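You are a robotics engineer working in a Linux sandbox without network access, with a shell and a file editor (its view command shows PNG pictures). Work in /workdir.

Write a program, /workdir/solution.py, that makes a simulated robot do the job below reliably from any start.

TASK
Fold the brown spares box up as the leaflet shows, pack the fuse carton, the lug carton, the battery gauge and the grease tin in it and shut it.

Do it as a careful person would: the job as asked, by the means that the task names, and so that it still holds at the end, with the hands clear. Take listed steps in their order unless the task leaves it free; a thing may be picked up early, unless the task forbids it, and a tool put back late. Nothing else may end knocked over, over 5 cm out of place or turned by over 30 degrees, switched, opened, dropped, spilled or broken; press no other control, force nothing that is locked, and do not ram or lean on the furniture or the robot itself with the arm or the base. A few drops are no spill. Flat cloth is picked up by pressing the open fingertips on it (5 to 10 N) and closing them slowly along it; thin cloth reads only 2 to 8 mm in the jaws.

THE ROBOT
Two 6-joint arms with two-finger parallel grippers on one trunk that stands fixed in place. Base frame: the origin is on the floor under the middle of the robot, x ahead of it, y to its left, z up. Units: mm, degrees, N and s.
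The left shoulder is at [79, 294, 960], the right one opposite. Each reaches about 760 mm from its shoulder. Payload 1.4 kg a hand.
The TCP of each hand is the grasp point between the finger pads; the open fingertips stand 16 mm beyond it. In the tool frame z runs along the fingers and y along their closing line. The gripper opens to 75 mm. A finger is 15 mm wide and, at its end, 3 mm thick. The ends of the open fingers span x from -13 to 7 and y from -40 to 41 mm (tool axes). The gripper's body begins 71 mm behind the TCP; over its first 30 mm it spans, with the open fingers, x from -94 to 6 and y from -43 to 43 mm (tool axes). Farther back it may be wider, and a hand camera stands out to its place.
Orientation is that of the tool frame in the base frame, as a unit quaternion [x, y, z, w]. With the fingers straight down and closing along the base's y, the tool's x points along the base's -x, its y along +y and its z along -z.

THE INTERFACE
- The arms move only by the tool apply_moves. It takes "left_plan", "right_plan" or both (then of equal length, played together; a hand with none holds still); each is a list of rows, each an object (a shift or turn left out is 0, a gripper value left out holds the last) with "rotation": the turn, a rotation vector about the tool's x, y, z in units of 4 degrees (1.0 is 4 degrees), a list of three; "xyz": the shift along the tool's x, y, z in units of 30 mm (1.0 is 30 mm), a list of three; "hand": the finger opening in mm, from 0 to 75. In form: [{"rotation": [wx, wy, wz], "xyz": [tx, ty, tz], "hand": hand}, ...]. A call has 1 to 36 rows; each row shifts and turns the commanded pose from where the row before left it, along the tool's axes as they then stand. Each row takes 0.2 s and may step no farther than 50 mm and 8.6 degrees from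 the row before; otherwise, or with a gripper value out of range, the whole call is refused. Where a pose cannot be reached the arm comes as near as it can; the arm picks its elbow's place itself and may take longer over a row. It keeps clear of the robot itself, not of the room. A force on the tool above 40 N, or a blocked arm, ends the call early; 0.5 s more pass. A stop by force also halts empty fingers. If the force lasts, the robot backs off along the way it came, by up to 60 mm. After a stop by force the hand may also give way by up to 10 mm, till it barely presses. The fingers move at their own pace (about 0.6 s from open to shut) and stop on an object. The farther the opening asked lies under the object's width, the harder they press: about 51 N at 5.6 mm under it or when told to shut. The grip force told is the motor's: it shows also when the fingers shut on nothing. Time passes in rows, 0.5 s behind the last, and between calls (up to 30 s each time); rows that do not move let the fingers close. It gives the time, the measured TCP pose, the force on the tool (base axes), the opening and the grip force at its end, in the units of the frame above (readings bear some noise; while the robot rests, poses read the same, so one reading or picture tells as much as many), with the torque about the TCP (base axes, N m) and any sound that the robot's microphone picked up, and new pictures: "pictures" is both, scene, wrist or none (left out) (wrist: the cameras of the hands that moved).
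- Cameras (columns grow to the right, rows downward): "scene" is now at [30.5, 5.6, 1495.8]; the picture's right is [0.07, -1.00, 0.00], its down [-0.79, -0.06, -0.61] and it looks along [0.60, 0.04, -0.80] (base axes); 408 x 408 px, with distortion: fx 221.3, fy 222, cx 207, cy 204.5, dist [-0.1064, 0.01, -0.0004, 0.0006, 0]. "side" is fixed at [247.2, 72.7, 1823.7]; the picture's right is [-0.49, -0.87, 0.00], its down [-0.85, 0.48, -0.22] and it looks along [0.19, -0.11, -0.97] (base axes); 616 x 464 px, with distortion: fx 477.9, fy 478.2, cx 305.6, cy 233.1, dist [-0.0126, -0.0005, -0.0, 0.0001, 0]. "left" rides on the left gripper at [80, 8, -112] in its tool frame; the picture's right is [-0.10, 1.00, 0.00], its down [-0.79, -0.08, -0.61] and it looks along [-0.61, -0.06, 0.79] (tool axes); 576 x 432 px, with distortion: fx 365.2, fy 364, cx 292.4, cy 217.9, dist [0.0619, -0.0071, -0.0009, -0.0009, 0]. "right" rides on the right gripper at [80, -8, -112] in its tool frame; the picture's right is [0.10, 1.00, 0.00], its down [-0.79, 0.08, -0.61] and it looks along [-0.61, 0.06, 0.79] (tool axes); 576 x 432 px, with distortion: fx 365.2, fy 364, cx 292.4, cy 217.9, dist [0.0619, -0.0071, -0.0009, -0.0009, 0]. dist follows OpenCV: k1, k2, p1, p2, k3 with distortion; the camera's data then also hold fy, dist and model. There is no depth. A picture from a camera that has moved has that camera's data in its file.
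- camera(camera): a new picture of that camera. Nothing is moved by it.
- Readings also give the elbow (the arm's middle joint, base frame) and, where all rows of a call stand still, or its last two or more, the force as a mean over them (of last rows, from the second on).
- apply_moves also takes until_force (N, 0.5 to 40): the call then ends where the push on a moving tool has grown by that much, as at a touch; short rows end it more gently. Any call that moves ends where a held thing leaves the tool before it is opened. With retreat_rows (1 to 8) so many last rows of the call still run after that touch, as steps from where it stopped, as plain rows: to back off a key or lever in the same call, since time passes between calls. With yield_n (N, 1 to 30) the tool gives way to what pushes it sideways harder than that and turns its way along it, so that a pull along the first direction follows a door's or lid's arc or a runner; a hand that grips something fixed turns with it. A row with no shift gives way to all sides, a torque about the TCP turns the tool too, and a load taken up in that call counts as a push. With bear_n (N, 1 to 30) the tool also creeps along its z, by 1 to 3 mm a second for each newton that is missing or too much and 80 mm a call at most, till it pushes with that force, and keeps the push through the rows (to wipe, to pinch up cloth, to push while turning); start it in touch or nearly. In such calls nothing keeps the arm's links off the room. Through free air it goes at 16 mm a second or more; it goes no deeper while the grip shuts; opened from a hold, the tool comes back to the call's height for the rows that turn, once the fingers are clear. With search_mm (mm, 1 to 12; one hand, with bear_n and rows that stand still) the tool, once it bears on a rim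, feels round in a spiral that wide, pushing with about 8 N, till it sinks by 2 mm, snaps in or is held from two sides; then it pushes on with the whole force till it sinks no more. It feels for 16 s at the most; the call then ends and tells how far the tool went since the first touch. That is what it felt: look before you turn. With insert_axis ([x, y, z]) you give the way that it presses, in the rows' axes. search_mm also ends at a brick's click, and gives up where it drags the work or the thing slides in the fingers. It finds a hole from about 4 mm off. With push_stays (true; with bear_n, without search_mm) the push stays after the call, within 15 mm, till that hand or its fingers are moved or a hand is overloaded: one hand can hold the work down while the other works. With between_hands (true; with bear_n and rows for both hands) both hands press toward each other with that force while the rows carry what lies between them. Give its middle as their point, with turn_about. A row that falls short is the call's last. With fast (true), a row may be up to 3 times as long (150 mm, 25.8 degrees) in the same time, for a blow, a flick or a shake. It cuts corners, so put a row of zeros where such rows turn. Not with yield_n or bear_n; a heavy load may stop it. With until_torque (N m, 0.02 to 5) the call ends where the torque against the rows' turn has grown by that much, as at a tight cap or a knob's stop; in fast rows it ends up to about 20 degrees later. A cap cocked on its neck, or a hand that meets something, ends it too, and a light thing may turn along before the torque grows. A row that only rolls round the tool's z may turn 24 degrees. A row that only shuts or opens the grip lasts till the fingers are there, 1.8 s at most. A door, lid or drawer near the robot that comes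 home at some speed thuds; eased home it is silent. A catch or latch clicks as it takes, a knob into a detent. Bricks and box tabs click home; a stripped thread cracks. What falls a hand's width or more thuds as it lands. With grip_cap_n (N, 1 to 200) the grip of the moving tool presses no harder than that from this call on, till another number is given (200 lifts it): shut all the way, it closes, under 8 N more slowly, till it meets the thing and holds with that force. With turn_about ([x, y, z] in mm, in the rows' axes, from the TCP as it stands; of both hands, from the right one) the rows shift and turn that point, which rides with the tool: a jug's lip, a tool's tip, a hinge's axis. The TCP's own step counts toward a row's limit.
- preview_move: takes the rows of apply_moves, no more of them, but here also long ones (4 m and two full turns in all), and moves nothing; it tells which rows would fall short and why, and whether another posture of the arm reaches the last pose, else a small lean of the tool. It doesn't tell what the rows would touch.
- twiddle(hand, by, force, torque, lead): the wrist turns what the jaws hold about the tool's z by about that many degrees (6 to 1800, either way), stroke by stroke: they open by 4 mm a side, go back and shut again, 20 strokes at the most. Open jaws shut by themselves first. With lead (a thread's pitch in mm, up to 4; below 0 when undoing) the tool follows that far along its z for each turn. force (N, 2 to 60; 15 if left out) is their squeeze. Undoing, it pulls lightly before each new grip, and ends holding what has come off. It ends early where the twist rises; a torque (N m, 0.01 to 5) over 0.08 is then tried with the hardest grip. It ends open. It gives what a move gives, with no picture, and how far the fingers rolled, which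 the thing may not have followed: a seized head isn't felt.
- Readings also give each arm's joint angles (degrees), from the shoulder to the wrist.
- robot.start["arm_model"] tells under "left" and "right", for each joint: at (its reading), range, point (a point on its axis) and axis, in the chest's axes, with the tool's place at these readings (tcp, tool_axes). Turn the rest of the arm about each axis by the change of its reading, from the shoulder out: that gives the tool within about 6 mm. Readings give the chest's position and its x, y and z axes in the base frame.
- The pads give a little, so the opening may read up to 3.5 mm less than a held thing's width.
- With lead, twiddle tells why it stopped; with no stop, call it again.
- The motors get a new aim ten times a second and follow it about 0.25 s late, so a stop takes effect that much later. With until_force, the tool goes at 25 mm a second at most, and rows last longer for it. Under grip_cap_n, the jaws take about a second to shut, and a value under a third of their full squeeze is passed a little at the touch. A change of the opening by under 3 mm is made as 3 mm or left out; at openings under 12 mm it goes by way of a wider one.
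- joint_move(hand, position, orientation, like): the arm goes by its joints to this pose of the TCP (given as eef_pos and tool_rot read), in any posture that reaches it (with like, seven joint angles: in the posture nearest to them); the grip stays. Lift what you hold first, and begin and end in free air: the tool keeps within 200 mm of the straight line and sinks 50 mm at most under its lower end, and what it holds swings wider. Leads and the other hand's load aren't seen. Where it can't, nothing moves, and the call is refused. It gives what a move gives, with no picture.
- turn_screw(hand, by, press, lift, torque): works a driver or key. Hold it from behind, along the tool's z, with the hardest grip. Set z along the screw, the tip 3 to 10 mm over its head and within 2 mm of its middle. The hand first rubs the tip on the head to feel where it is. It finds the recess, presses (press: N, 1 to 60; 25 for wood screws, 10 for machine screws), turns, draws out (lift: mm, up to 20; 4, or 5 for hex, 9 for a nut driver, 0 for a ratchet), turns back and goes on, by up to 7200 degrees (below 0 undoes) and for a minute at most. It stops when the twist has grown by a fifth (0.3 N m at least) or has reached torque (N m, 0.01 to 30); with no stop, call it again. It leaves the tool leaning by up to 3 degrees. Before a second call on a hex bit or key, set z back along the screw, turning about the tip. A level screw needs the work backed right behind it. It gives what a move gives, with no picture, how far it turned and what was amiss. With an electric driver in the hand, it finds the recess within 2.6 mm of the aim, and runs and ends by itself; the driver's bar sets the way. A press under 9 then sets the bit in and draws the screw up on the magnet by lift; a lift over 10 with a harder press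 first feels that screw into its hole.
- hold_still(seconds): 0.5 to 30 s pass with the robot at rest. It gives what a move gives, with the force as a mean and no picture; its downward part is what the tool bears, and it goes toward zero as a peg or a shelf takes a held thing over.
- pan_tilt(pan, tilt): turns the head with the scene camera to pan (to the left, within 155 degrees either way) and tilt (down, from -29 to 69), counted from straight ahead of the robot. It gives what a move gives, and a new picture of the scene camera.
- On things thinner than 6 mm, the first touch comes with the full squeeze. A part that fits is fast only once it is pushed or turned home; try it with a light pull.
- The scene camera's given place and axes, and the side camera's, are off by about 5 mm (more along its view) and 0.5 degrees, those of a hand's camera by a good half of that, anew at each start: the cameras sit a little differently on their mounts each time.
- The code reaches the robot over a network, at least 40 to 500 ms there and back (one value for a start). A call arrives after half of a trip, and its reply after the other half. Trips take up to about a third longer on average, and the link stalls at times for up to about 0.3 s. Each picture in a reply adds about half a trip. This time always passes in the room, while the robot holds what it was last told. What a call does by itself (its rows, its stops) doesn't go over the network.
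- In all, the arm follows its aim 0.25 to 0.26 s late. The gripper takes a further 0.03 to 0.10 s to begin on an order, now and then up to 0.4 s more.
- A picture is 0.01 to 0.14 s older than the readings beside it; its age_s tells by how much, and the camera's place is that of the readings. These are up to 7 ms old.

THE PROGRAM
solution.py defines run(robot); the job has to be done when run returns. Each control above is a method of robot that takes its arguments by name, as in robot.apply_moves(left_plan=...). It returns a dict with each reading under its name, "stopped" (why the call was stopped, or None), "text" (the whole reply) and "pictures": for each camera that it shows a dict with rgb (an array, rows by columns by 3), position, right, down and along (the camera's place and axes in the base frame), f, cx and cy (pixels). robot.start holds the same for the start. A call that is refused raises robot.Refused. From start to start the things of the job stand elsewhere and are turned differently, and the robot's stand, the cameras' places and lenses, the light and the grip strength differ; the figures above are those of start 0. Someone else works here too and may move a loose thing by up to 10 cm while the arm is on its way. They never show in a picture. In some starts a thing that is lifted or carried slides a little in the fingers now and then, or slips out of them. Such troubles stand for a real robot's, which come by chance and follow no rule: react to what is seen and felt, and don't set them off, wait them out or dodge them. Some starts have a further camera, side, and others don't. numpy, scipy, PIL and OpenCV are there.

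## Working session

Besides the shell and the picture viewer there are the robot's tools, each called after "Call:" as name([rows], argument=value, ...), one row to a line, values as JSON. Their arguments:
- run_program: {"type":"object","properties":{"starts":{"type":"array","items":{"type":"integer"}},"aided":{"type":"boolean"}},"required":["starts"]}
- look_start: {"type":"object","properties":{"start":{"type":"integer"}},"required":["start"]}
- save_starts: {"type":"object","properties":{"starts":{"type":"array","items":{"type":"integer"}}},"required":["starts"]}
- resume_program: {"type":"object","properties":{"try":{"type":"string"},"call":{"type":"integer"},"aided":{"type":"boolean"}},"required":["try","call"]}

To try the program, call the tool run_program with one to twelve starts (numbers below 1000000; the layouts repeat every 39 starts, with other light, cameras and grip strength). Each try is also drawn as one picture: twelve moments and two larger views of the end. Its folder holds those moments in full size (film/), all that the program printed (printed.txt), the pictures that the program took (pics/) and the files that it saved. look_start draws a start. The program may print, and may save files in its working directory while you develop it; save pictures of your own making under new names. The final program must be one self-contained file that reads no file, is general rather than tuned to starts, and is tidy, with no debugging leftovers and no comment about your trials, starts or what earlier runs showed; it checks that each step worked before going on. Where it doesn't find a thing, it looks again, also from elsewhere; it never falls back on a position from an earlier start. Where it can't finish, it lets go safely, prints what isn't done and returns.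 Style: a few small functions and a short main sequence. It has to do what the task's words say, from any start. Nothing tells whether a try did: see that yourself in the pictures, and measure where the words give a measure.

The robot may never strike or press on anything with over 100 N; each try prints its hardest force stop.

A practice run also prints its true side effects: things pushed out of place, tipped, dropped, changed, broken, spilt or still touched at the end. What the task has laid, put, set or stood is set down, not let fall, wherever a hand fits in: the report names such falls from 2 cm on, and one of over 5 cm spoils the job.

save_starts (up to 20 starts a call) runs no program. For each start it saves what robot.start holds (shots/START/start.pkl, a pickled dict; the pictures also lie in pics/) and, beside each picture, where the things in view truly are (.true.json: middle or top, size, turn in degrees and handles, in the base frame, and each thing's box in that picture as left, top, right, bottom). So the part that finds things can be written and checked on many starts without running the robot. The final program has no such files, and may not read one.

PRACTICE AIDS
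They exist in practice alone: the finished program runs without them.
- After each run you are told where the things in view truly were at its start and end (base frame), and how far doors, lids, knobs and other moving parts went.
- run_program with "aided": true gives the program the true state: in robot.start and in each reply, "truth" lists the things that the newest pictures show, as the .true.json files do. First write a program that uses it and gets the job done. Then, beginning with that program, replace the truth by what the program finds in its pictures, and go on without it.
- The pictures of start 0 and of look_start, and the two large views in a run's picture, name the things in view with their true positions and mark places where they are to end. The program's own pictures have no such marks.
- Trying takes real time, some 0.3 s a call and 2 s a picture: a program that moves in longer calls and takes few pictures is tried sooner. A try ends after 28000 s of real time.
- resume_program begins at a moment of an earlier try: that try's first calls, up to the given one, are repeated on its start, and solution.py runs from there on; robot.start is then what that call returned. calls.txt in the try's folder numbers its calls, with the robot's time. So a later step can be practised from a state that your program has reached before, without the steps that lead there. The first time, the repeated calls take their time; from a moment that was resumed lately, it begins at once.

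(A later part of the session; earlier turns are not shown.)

```bash
cd /workdir; ls; ls dev src; wc -l src/* dev/common.py
```

```text
dev
pics
runs
shots
solution.py
src
start0
dev:
S.py
__pycache__
avg.npy
avg.py
build.py
cal
ck
common.py
errfit.py
fitlog.py
fits.pkl
fric.py
kin.py
lib.py
mont.py
offcal.py
p
prev.pkl
prev.py
r2.py
r3.py
reach.py
rect.py
stiff.py
t1.py
t10.py
t11.py
t2.py
t3.py
t4.py
t5.py
t6.py
t7.py
t8.py
t9.py
tips.py
u.py
vis.py

src:
a_geom.py
b_arm.py
c_box.py
d_see.py
e_cal.py
  144 src/a_geom.py
  149 src/b_arm.py
   97 src/c_box.py
  191 src/d_see.py
   70 src/e_cal.py
  396 dev/common.py
 1047 total
```

```bash
cd /workdir; cat src/a_geom.py src/b_arm.py src/c_box.py
```

```text
import itertools

import cv2
import numpy as np
from scipy.optimize import least_squares
from scipy.spatial.transform import Rotation

# ---------------------------------------------------------------- geometry

TABLE = 740.0
EX, EY, EZ = np.eye(3)
DOWN = np.diag([-1.0, 1.0, -1.0])


class Trouble(Exception):
    """A step that could not be done."""


def vec(*v):
    return np.array(v, float)


def unit(v):
    return v / (np.linalg.norm(v, axis=-1, keepdims=True) + 1e-12)


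def cross(a, b):
    return vec(a[1] * b[2] - a[2] * b[1], a[2] * b[0] - a[0] * b[2], a[0] * b[1] - a[1] * b[0])


def sind(a):
    return np.sin(np.radians(a))


def cosd(a):
    return np.cos(np.radians(a))


def turned(w):
    """Rotation matrix of a rotation vector in degrees."""
    return cv2.Rodrigues(np.radians(np.asarray(w, float)))[0]


def turn_of(R):
    return np.degrees(Rotation.from_matrix(R).as_rotvec())


def frame(z, x):
    z = unit(np.asarray(z, float))
    x = unit(x - np.dot(x, z) * z)
    return np.c_[x, cross(z, x), z]


# ---------------------------------------------------------------- arm model
# Joints: yaw, shoulder, elbow, wrist pitch, wrist yaw, roll (degrees, alike for both arms).

UPPER, FORE, CRANK = 263.9, 252.2, 13.8
STIFFNESS = np.radians(vec(80, 80, 80, 10, 10, 10))
FRICTION = vec(.25, .83, .58, .43, .47, .4)


def chain(root, q):
    """TCP place and axes, and each joint's place and axis."""
    out, n = vec(cosd(q[0]), sind(q[0]), 0), vec(-sind(q[0]), cosd(q[0]), 0)
    upper, fore, d = (sind(a) * out + cosd(a) * EZ for a in (q[1], q[1] + q[2] - CRANK, q[1] + q[2] + q[3]))
    points = np.cumsum([root, 20 * out, UPPER * upper, FORE * fore, 74 * d, 0 * d], axis=0)
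    z, x0 = cosd(q[4]) * d + sind(q[4]) * n, cross(n, d)
    x = cosd(q[5]) * x0 + sind(q[5]) * cross(z, x0)
    R = np.array([x, cross(z, x), z]).T
    return points[4] + 166 * z + 44.5 * x, R, points, np.array([EZ, n, n, n, -x0, z])


def joints(root, p, R):
    """Joint angles for a TCP pose, and how many degrees they keep from their limits."""
    x, z = R[:, 0], R[:, 2]
    w = p - 44.5 * x - 166 * z - root
    yaw = np.arctan2(w[1], w[0])
    out, n = vec(np.cos(yaw), np.sin(yaw), 0), vec(-np.sin(yaw), np.cos(yaw), 0)
    d = unit(z - (z @ n) * n)
    r, h = (w - 74 * d) @ out - 20, w[2] - 74 * d[2]
    span = np.hypot(r, h)
    elbow = np.arccos(np.clip((span ** 2 - UPPER ** 2 - FORE ** 2) / (2 * UPPER * FORE), -1, 1))
    lift = np.arctan2(r, h) - np.arctan2(FORE * np.sin(elbow), UPPER + FORE * np.cos(elbow))
    pitch, x0 = np.arctan2(d @ out, d[2]) % (2 * np.pi), cross(n, d)
    q = np.degrees([yaw, lift, elbow, pitch - lift - elbow, np.arcsin(np.clip(z @ n, -1, 1)),
                    np.arctan2(x @ cross(z, x0), x @ x0)]) + vec(0, 0, CRANK, -CRANK, 0, 0)
    return q, min(joint_margin(q), (UPPER + FORE - span) * 3 - 3)


def joint_margin(q):
    return min(110 - abs(q[0]), 118 - q[1], 172 - q[2], q[2] - 22, 88 - abs(q[3]), 88 - abs(q[4]), 118 - abs(q[5]))


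def load_torque(root, q, force, point):
    """Joint torques (N m) with which the arm exerts a force at a point."""
    _, _, points, axes = chain(root, q)
    return np.cross(axes, point - points) @ force / 1000


def weight_torque(q):
    _, R, P, axes = chain(np.zeros(3), q)
    centres = np.array([P[0], (P[1] + P[2]) / 2, (P[2] + P[3]) / 2, (P[3] + P[4]) / 2,
                        P[4] + 10 * R[:, 2], P[4] + 75 * R[:, 2]])
    mass = np.triu(np.tile(vec(0, 1.47, .98, .47, .4, .65), (6, 1)))
    arm = mass @ centres - mass.sum(1)[:, None] * P
    return -9.81e-3 * (arm[:, 1] * axes[:, 0] - arm[:, 0] * axes[:, 1])


def finger_balls():
    """One finger as balls (x, y outward from its pad, z, radius) in the tool frame."""
    balls = []
    for z, x0, x1, thick in ((13, -2, 3, 3), (0, -10, 3, 5), (-15, -19, 2, 8), (-32, -32, 0, 13),
                             (-48, -52, -2, 18), (-64, -84, -4, 22)):
        for x in np.linspace(x0, x1, max(2, int((x1 - x0) / 12) + 1)):
            r = thick * (1 - .6 * (x1 - x) / (x1 - x0 + 20)) / 2
            balls.append((x, r, z, r + 1))
    return np.array(balls)


FINGER = finger_balls()
PALM = np.array([(x, y, -82, 15) for x in (-82, -57, -32, -7) for y in (-32, 0, 32)]
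                + [(-44.5, 0, z, 31) for z in (-110, -135, -160)]
                + [(80, 0, -112, 22), (50, 0, -114, 9), (25, 0, -115, 9), (0, 0, -116, 9), (-85, 0, -112, 20)])


def arm_balls(root, q, opening):
    """The fingers, then the palm, wrist and forearm, as balls (x, y, z, radius)."""
    p, R, P, axes = chain(root, q)
    finger = FINGER + vec(0, opening / 2, 0, 0)
    hand = np.vstack([finger, finger * vec(1, -1, 1, 1), PALM])
    hand[:, :3] = p + hand[:, :3] @ R.T
    d, m = (P[4] - P[3]) / 74, axes[4]
    rest = [(*P[4], 33), (*(P[4] + 40 * m), 33), (*(P[4] + 55 * m), 32), (*(P[3] + 35 * m + 25 * d), 28)]
    rest += [(*(P[3] + (P[2] - P[3]) * t), 38) for t in (0, .2, .4, .6, .8, 1)]
    return np.vstack([hand, rest])


def gap(a, b):
    return (np.linalg.norm(a[:, None, :3] - b[None, :, :3], axis=2) - a[:, None, 3] - b[None, :, 3]).min()


def trunk_gap(balls):
    ahead, over = np.maximum(balls[:, 0] - 160, 0), np.maximum(abs(balls[:, 2] - 875) - 25, 0)
    return (np.hypot(ahead, over) - balls[:, 3]).min()
# ---------------------------------------------------------------- arm control

TIP = vec(3, 0, 16)
FLEX = vec(0, .06, .2, .26, .25, .25)
BACKLASH = vec(.13, .07, .02, .05, .04, .07)
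ROOTS = {'left': vec(60, 300, 960), 'right': vec(60, -300, 960)}
PARK = {'left': vec(300, 430, 960), 'right': vec(300, -430, 960)}


class Step:
    """A true tool pose with its opening, and the forces (point, vector) that the tool is to exert there."""

    def __init__(self, p, R, opening, pushes=()):
        self.p, self.R, self.opening, self.pushes = np.asarray(p, float), R, opening, list(pushes)

    def but(self, shift=(0, 0, 0), opening=None, pushes=None):
        return Step(self.p + shift, self.R, self.opening if opening is None else opening,
                    [(at + shift, f) for at, f in self.pushes] if pushes is None else pushes)

    def tip(self, finger=0):
        return self.p + self.R @ (TIP + finger * (self.opening / 2 + HALF) * EY)


def with_tip(point, R, opening, finger=0, force=None):
    """The step that brings one finger's end (-1 or 1 along the tool's y, 0 for the middle) to a point."""
    p = point - R @ (TIP + finger * (opening / 2 + HALF) * EY)
    return Step(p, R, opening, [] if force is None else [(point, force)])


class Arm:
    """One arm, driven in true poses: its joint offsets, give and friction are allowed for."""

    def __init__(self, robot, side):
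        self.robot, self.side, self.root = robot, side, ROOTS[side]
        self.offset, self.flex, self.mount = np.zeros(6), FLEX.copy(), np.zeros(6)
        self.droop, self.slack = np.zeros(6), np.zeros(6)
        self.read(robot.start)
        self.rebase()
        self.told, self.grip = min(self.width, 75.0), 0
        view = View(robot.start['pictures'][side])
        self.camera = self.R.T @ view.R, self.R.T @ (view.t - self.p)

    def read(self, reply):
        self.reply, self.p = reply, np.array(reply[self.side + '_eef_pos'])
        self.R = Rotation.from_quat(reply[self.side + '_tool_rot']).as_matrix()
        self.width = reply[self.side + '_gripper_width']
        self.force = np.array(reply[self.side + '_force'])
        self.q = joints(ROOTS[self.side], self.p, self.R)[0]

    def rebase(self):
        """Carry on from the measured pose, as the robot does after a stop."""
        self.sent, self.aim, self.wish, self.torque = (self.p, self.R), self.q, self.q, np.zeros(6)
        self.step = self.pose()

    def joint_error(self, q, torque, slack):
        load = weight_torque(q) - .55 * torque
        return self.offset + self.flex * load + .07 * np.tanh(load / .1) - BACKLASH * slack

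    def pose(self):
        return Step(*chain(self.root, self.q + self.joint_error(self.q, self.torque, self.slack))[:2], self.width)

    def angles(self, step):
        return joints(self.root, step.p, step.R)[0]

    def balls(self, step):
        return arm_balls(self.root, self.angles(step), step.opening)

    def aimed_balls(self, step):
        """Where the robot believes that it is sending the arm."""
        q, torque = self.angles(step), self.load(step)
        return arm_balls(ROOTS[self.side], q - self.joint_error(q, torque, 0) + torque / STIFFNESS, step.opening)

    def margin(self, step):
        """How far the motors' aim for a step keeps from the joints' limits (degrees)."""
        q, margin = joints(self.root, step.p, step.R)
        if not -6 < margin < 20:
            return margin
        torque = self.load(step)
        return joint_margin(q - self.joint_error(q, torque, 0) + torque / STIFFNESS)

    def load(self, step):
        q = self.angles(step)
        return sum((load_torque(self.root, q, f, at) for at, f in step.pushes), np.zeros(6))

    def rows(self, q, torque, opening):
        """Rows that bring the true joint angles to q while the joints exert this torque."""
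        self.wish = q - self.joint_error(q, torque, 0)
        aim = self.wish + torque / STIFFNESS
        self.slack = np.clip(self.slack + (aim - self.aim) / .1, -1, 1)
        self.aim, self.torque, self.wish = aim, torque, self.wish + BACKLASH * self.slack
        p, R = chain(ROOTS[self.side], aim + (FRICTION + BACKLASH) * self.slack - self.droop)[:2]
        p0, R0 = self.sent
        self.sent, w = (p, R), turn_of(R0.T @ R)
        if self.grip:
            self.told = 0.0
        elif abs(opening - self.told) >= 3.05:
            self.told = float(np.clip(opening, 0, 75))
        n = int(max(np.linalg.norm(p - p0) / 48, np.linalg.norm(w) / 8.4)) + 1
        return [dict(xyz=((R0 @ turned(w * i / n)).T @ (p - p0) / n / 30).tolist(), rotation=(w / n / 4).tolist(),
                     hand=self.told) for i in range(n)]

    def plan(self, steps, pace):
        """Rows along straight lines through the steps; pace is in mm a row."""
        rows = []
        for step in steps:
            a, w = self.step, turn_of(step.R @ self.step.R.T)
            t0, t1 = self.torque, self.load(step)
            far = max(np.linalg.norm(step.tip() - a.tip()), 4.5 * np.linalg.norm(w), 3 * abs(t1 - t0).max())
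            n = int(far / pace) + 1
            for s in np.arange(1, n + 1) / n:
                between = with_tip(a.tip() + s * (step.tip() - a.tip()), turned(s * w) @ a.R, 0)
                rows += self.rows(self.angles(between), t0 + s * (t1 - t0), a.opening + s * (step.opening - a.opening))
            self.step = step
        return rows

    def go(self, *steps, pace=12, **options):
        return play({self: steps}, pace, **options)

    def wait(self, rows=3):
        return send({self: self.plan([self.step], 12) * 1 + [dict(xyz=[0, 0, 0])] * rows})


def send(plans, **options):
    """Play rows for one or both arms and let them come to rest; True if the rows ran to their end."""
    robot, count = next(iter(plans)).robot, max(map(len, plans.values())) + 2
    for i in range(0, count, 36):
        n = min(36, count - i)
        rows = {a.side + '_plan': (r[i:i + n] + [dict(xyz=[0, 0, 0])] * n)[:n] for a, r in plans.items()}
        reply = robot.apply_moves(pictures='none', grip_cap_n=max(a.grip for a in plans) or 200, **rows, **options)
        ended = reply['stopped'] or 'out of reach' in reply['text']
        for arm in plans:
            arm.read(reply)
            if ended:
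                arm.rebase()
        if ended:
            return False
    return True


def play(paths, pace=12, **options):
    return send({arm: arm.plan(steps, pace) for arm, steps in paths.items()}, **options)


def joint_line(arm, a, b):
    """Steps from a to b along a straight line in the joint angles."""
    qa, qb = arm.angles(a), arm.angles(b)
    n = int(abs((qb - qa) * vec(1, 1, 1, .5, .5, .4)).max() / 3) + 1
    return [Step(*chain(arm.root, qa + (qb - qa) * i / n)[:2], a.opening + (b.opening - a.opening) * i / n)
            for i in range(1, n + 1)]
# ---------------------------------------------------------------- the box
# Box frame: origin on the table under the middle of the base, lid toward +y, front wall toward -y.

HALF = 1.5


def make_panels():
    """name: (parent, hinge point, hinge axis, outline when flat, the outline's cut edges)"""
    def both(*pts):
        return list(pts) + [(-x, y) for x, y in pts[::-1]]
    panels = {
        'base': (None, (0, 0), (1, 0), both((96.5, -76.5), (96.5, 76.5)), []),
        'front': ('base', (0, -76.5), (-1, 0), both((96.5, -124.7), (96.5, -76.5)), [0, 2]),
        'top': ('front', (0, -124.7), (-1, 0), both((92.9, -131.4), (92.9, -124.7)), [0, 2]),
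        'inner': ('top', (0, -131.4), (-1, 0), both((90, -178), (92.8, -131.4)), [0, 2, 3]),
        'back': ('base', (0, 76.5), (1, 0), both((96, 76.5), (96, 124.6)), [0, 2]),
        'lid': ('back', (0, 124.6), (1, 0), both((92, 124.6), (92, 267.6)), []),
        'flap': ('lid', (0, 267.6), (1, 0), both((86, 267.6), (75, 307)), [0, 1, 2])}
    for s in (1, -1):
        for name, parent, hinge, axis, outline, cut in (
                ('side', 'base', (96.5, 0), (0, -s), [(96.5, -73.3), (144.5, -73.3), (144.5, 73.3), (96.5, 73.3)], [1]),
                ('front ear', ('side', s), (120, -73.3), (-1, 0),
                 [(99.5, -133.5), (132, -133.5), (142.5, -115), (142.5, -73.3), (99.5, -73.3)], [0, 1, 2, 4]),
                ('back ear', ('side', s), (120, 73.3), (1, 0),
                 [(99.5, 73.3), (142.5, 73.3), (142.5, 109), (132, 127.5), (99.5, 127.5)], [1, 2, 3, 4]),
                ('wing', 'lid', (92, 200), (0, -s),
                 [(92, 130.5), (103.5, 135.5), (115, 146), (124.3, 160.8), (131, 176), (131, 246), (92, 260)],
                 [0, 1, 2, 3, 4, 5])):
            panels[name, s] = (parent, (s * hinge[0], hinge[1]), axis, [(s * x, y) for x, y in outline], cut)
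    return {name: (parent, vec(*hinge, HALF), vec(*axis, 0), np.array([(x, y, HALF) for x, y in outline]), cut)
            for name, (parent, hinge, axis, outline, cut) in panels.items()}


PANELS = make_panels()
NAMES = list(PANELS)


def make_edges(step=4):
    """Points along the cut edges: panel number, place and outward direction."""
    found = []
    for k, (name, (_, _, _, outline, cut)) in enumerate(PANELS.items()):
        for i in cut:
            a, b = outline[i], outline[(i + 1) % len(outline)]
            length, d = np.linalg.norm(b - a), unit(b - a)
            out = cross(d, EZ) * np.sign(cross(d, EZ) @ (a - outline.mean(0)))
            n = max(1, int((length - 3) / step))
            for p in a + d * (1.5 + (np.arange(n)[:, None] + .5) / n * (length - 3)):
                tab = abs(abs(p[0]) - 52.5) if name == 'inner' and i == 3 else 99
                if not 15.5 < tab < 19.5:
                    found.append((k, *(p + out * 2.7 * (tab < 16)), *out))
    for s in (1, -1):
        for x in np.arange(37, 70, step):
            found += [(0, s * x, -73.5, HALF, 0, 1, 0), (0, s * x, -68.5, HALF, 0, -1, 0)]
        found += [(0, s * 34, -71, HALF, s, 0, 0), (0, s * 72, -71, HALF, -s, 0, 0)]
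    found = np.array(found)
    return found[:, 0].astype(int), found[:, 1:4], found[:, 4:]


EDGE_PANEL, EDGE_AT, EDGE_OUT = make_edges()


class Box:
    """Where the box lies and how far each crease is folded (degrees)."""

    def __init__(self, x, y, yaw, angles=None):
        self.x, self.y, self.yaw = x, y, yaw
        self.t, self.R = vec(x, y, TABLE), turned(yaw * EZ)
        self.angles = dict(angles or {})

    def at(self, x, y, z=0):
        return self.t + self.R @ vec(x, y, z)

    def way(self, x, y, z=0):
        return self.R @ vec(x, y, z)

    def frames(self):
        """For each panel, the turn and shift that take its flat coordinates into the base frame."""
        found = {None: (self.R, self.t)}
        for name, (parent, hinge, axis, _, _) in PANELS.items():
            Q, (R, t) = turned(axis * self.angles.get(name, 0)), found[parent]
            found[name] = (R @ Q, t + R @ (hinge - Q @ hinge))
        del found[None]
        return found

    def edges(self):
        R, t = (np.array(a)[EDGE_PANEL] for a in zip(*self.frames().values()))
        return np.einsum('nij,nj->ni', R, EDGE_AT) + t, np.einsum('nij,nj->ni', R, EDGE_OUT), R[:, :, 2]

    def gap(self, balls, skip=()):
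        """How far balls (x, y, z, radius) keep from the card."""
        found = np.inf
        for name, (R, t) in self.frames().items():
            if name not in skip:
                outline, flat = PANELS[name][3], (balls[..., :3] - t) @ R
                far = np.linalg.norm(flat - flat.clip(outline.min(0), outline.max(0)), axis=-1)
                found = np.minimum(found, (far - balls[..., 3]).min(-1) - HALF)
        return found
```

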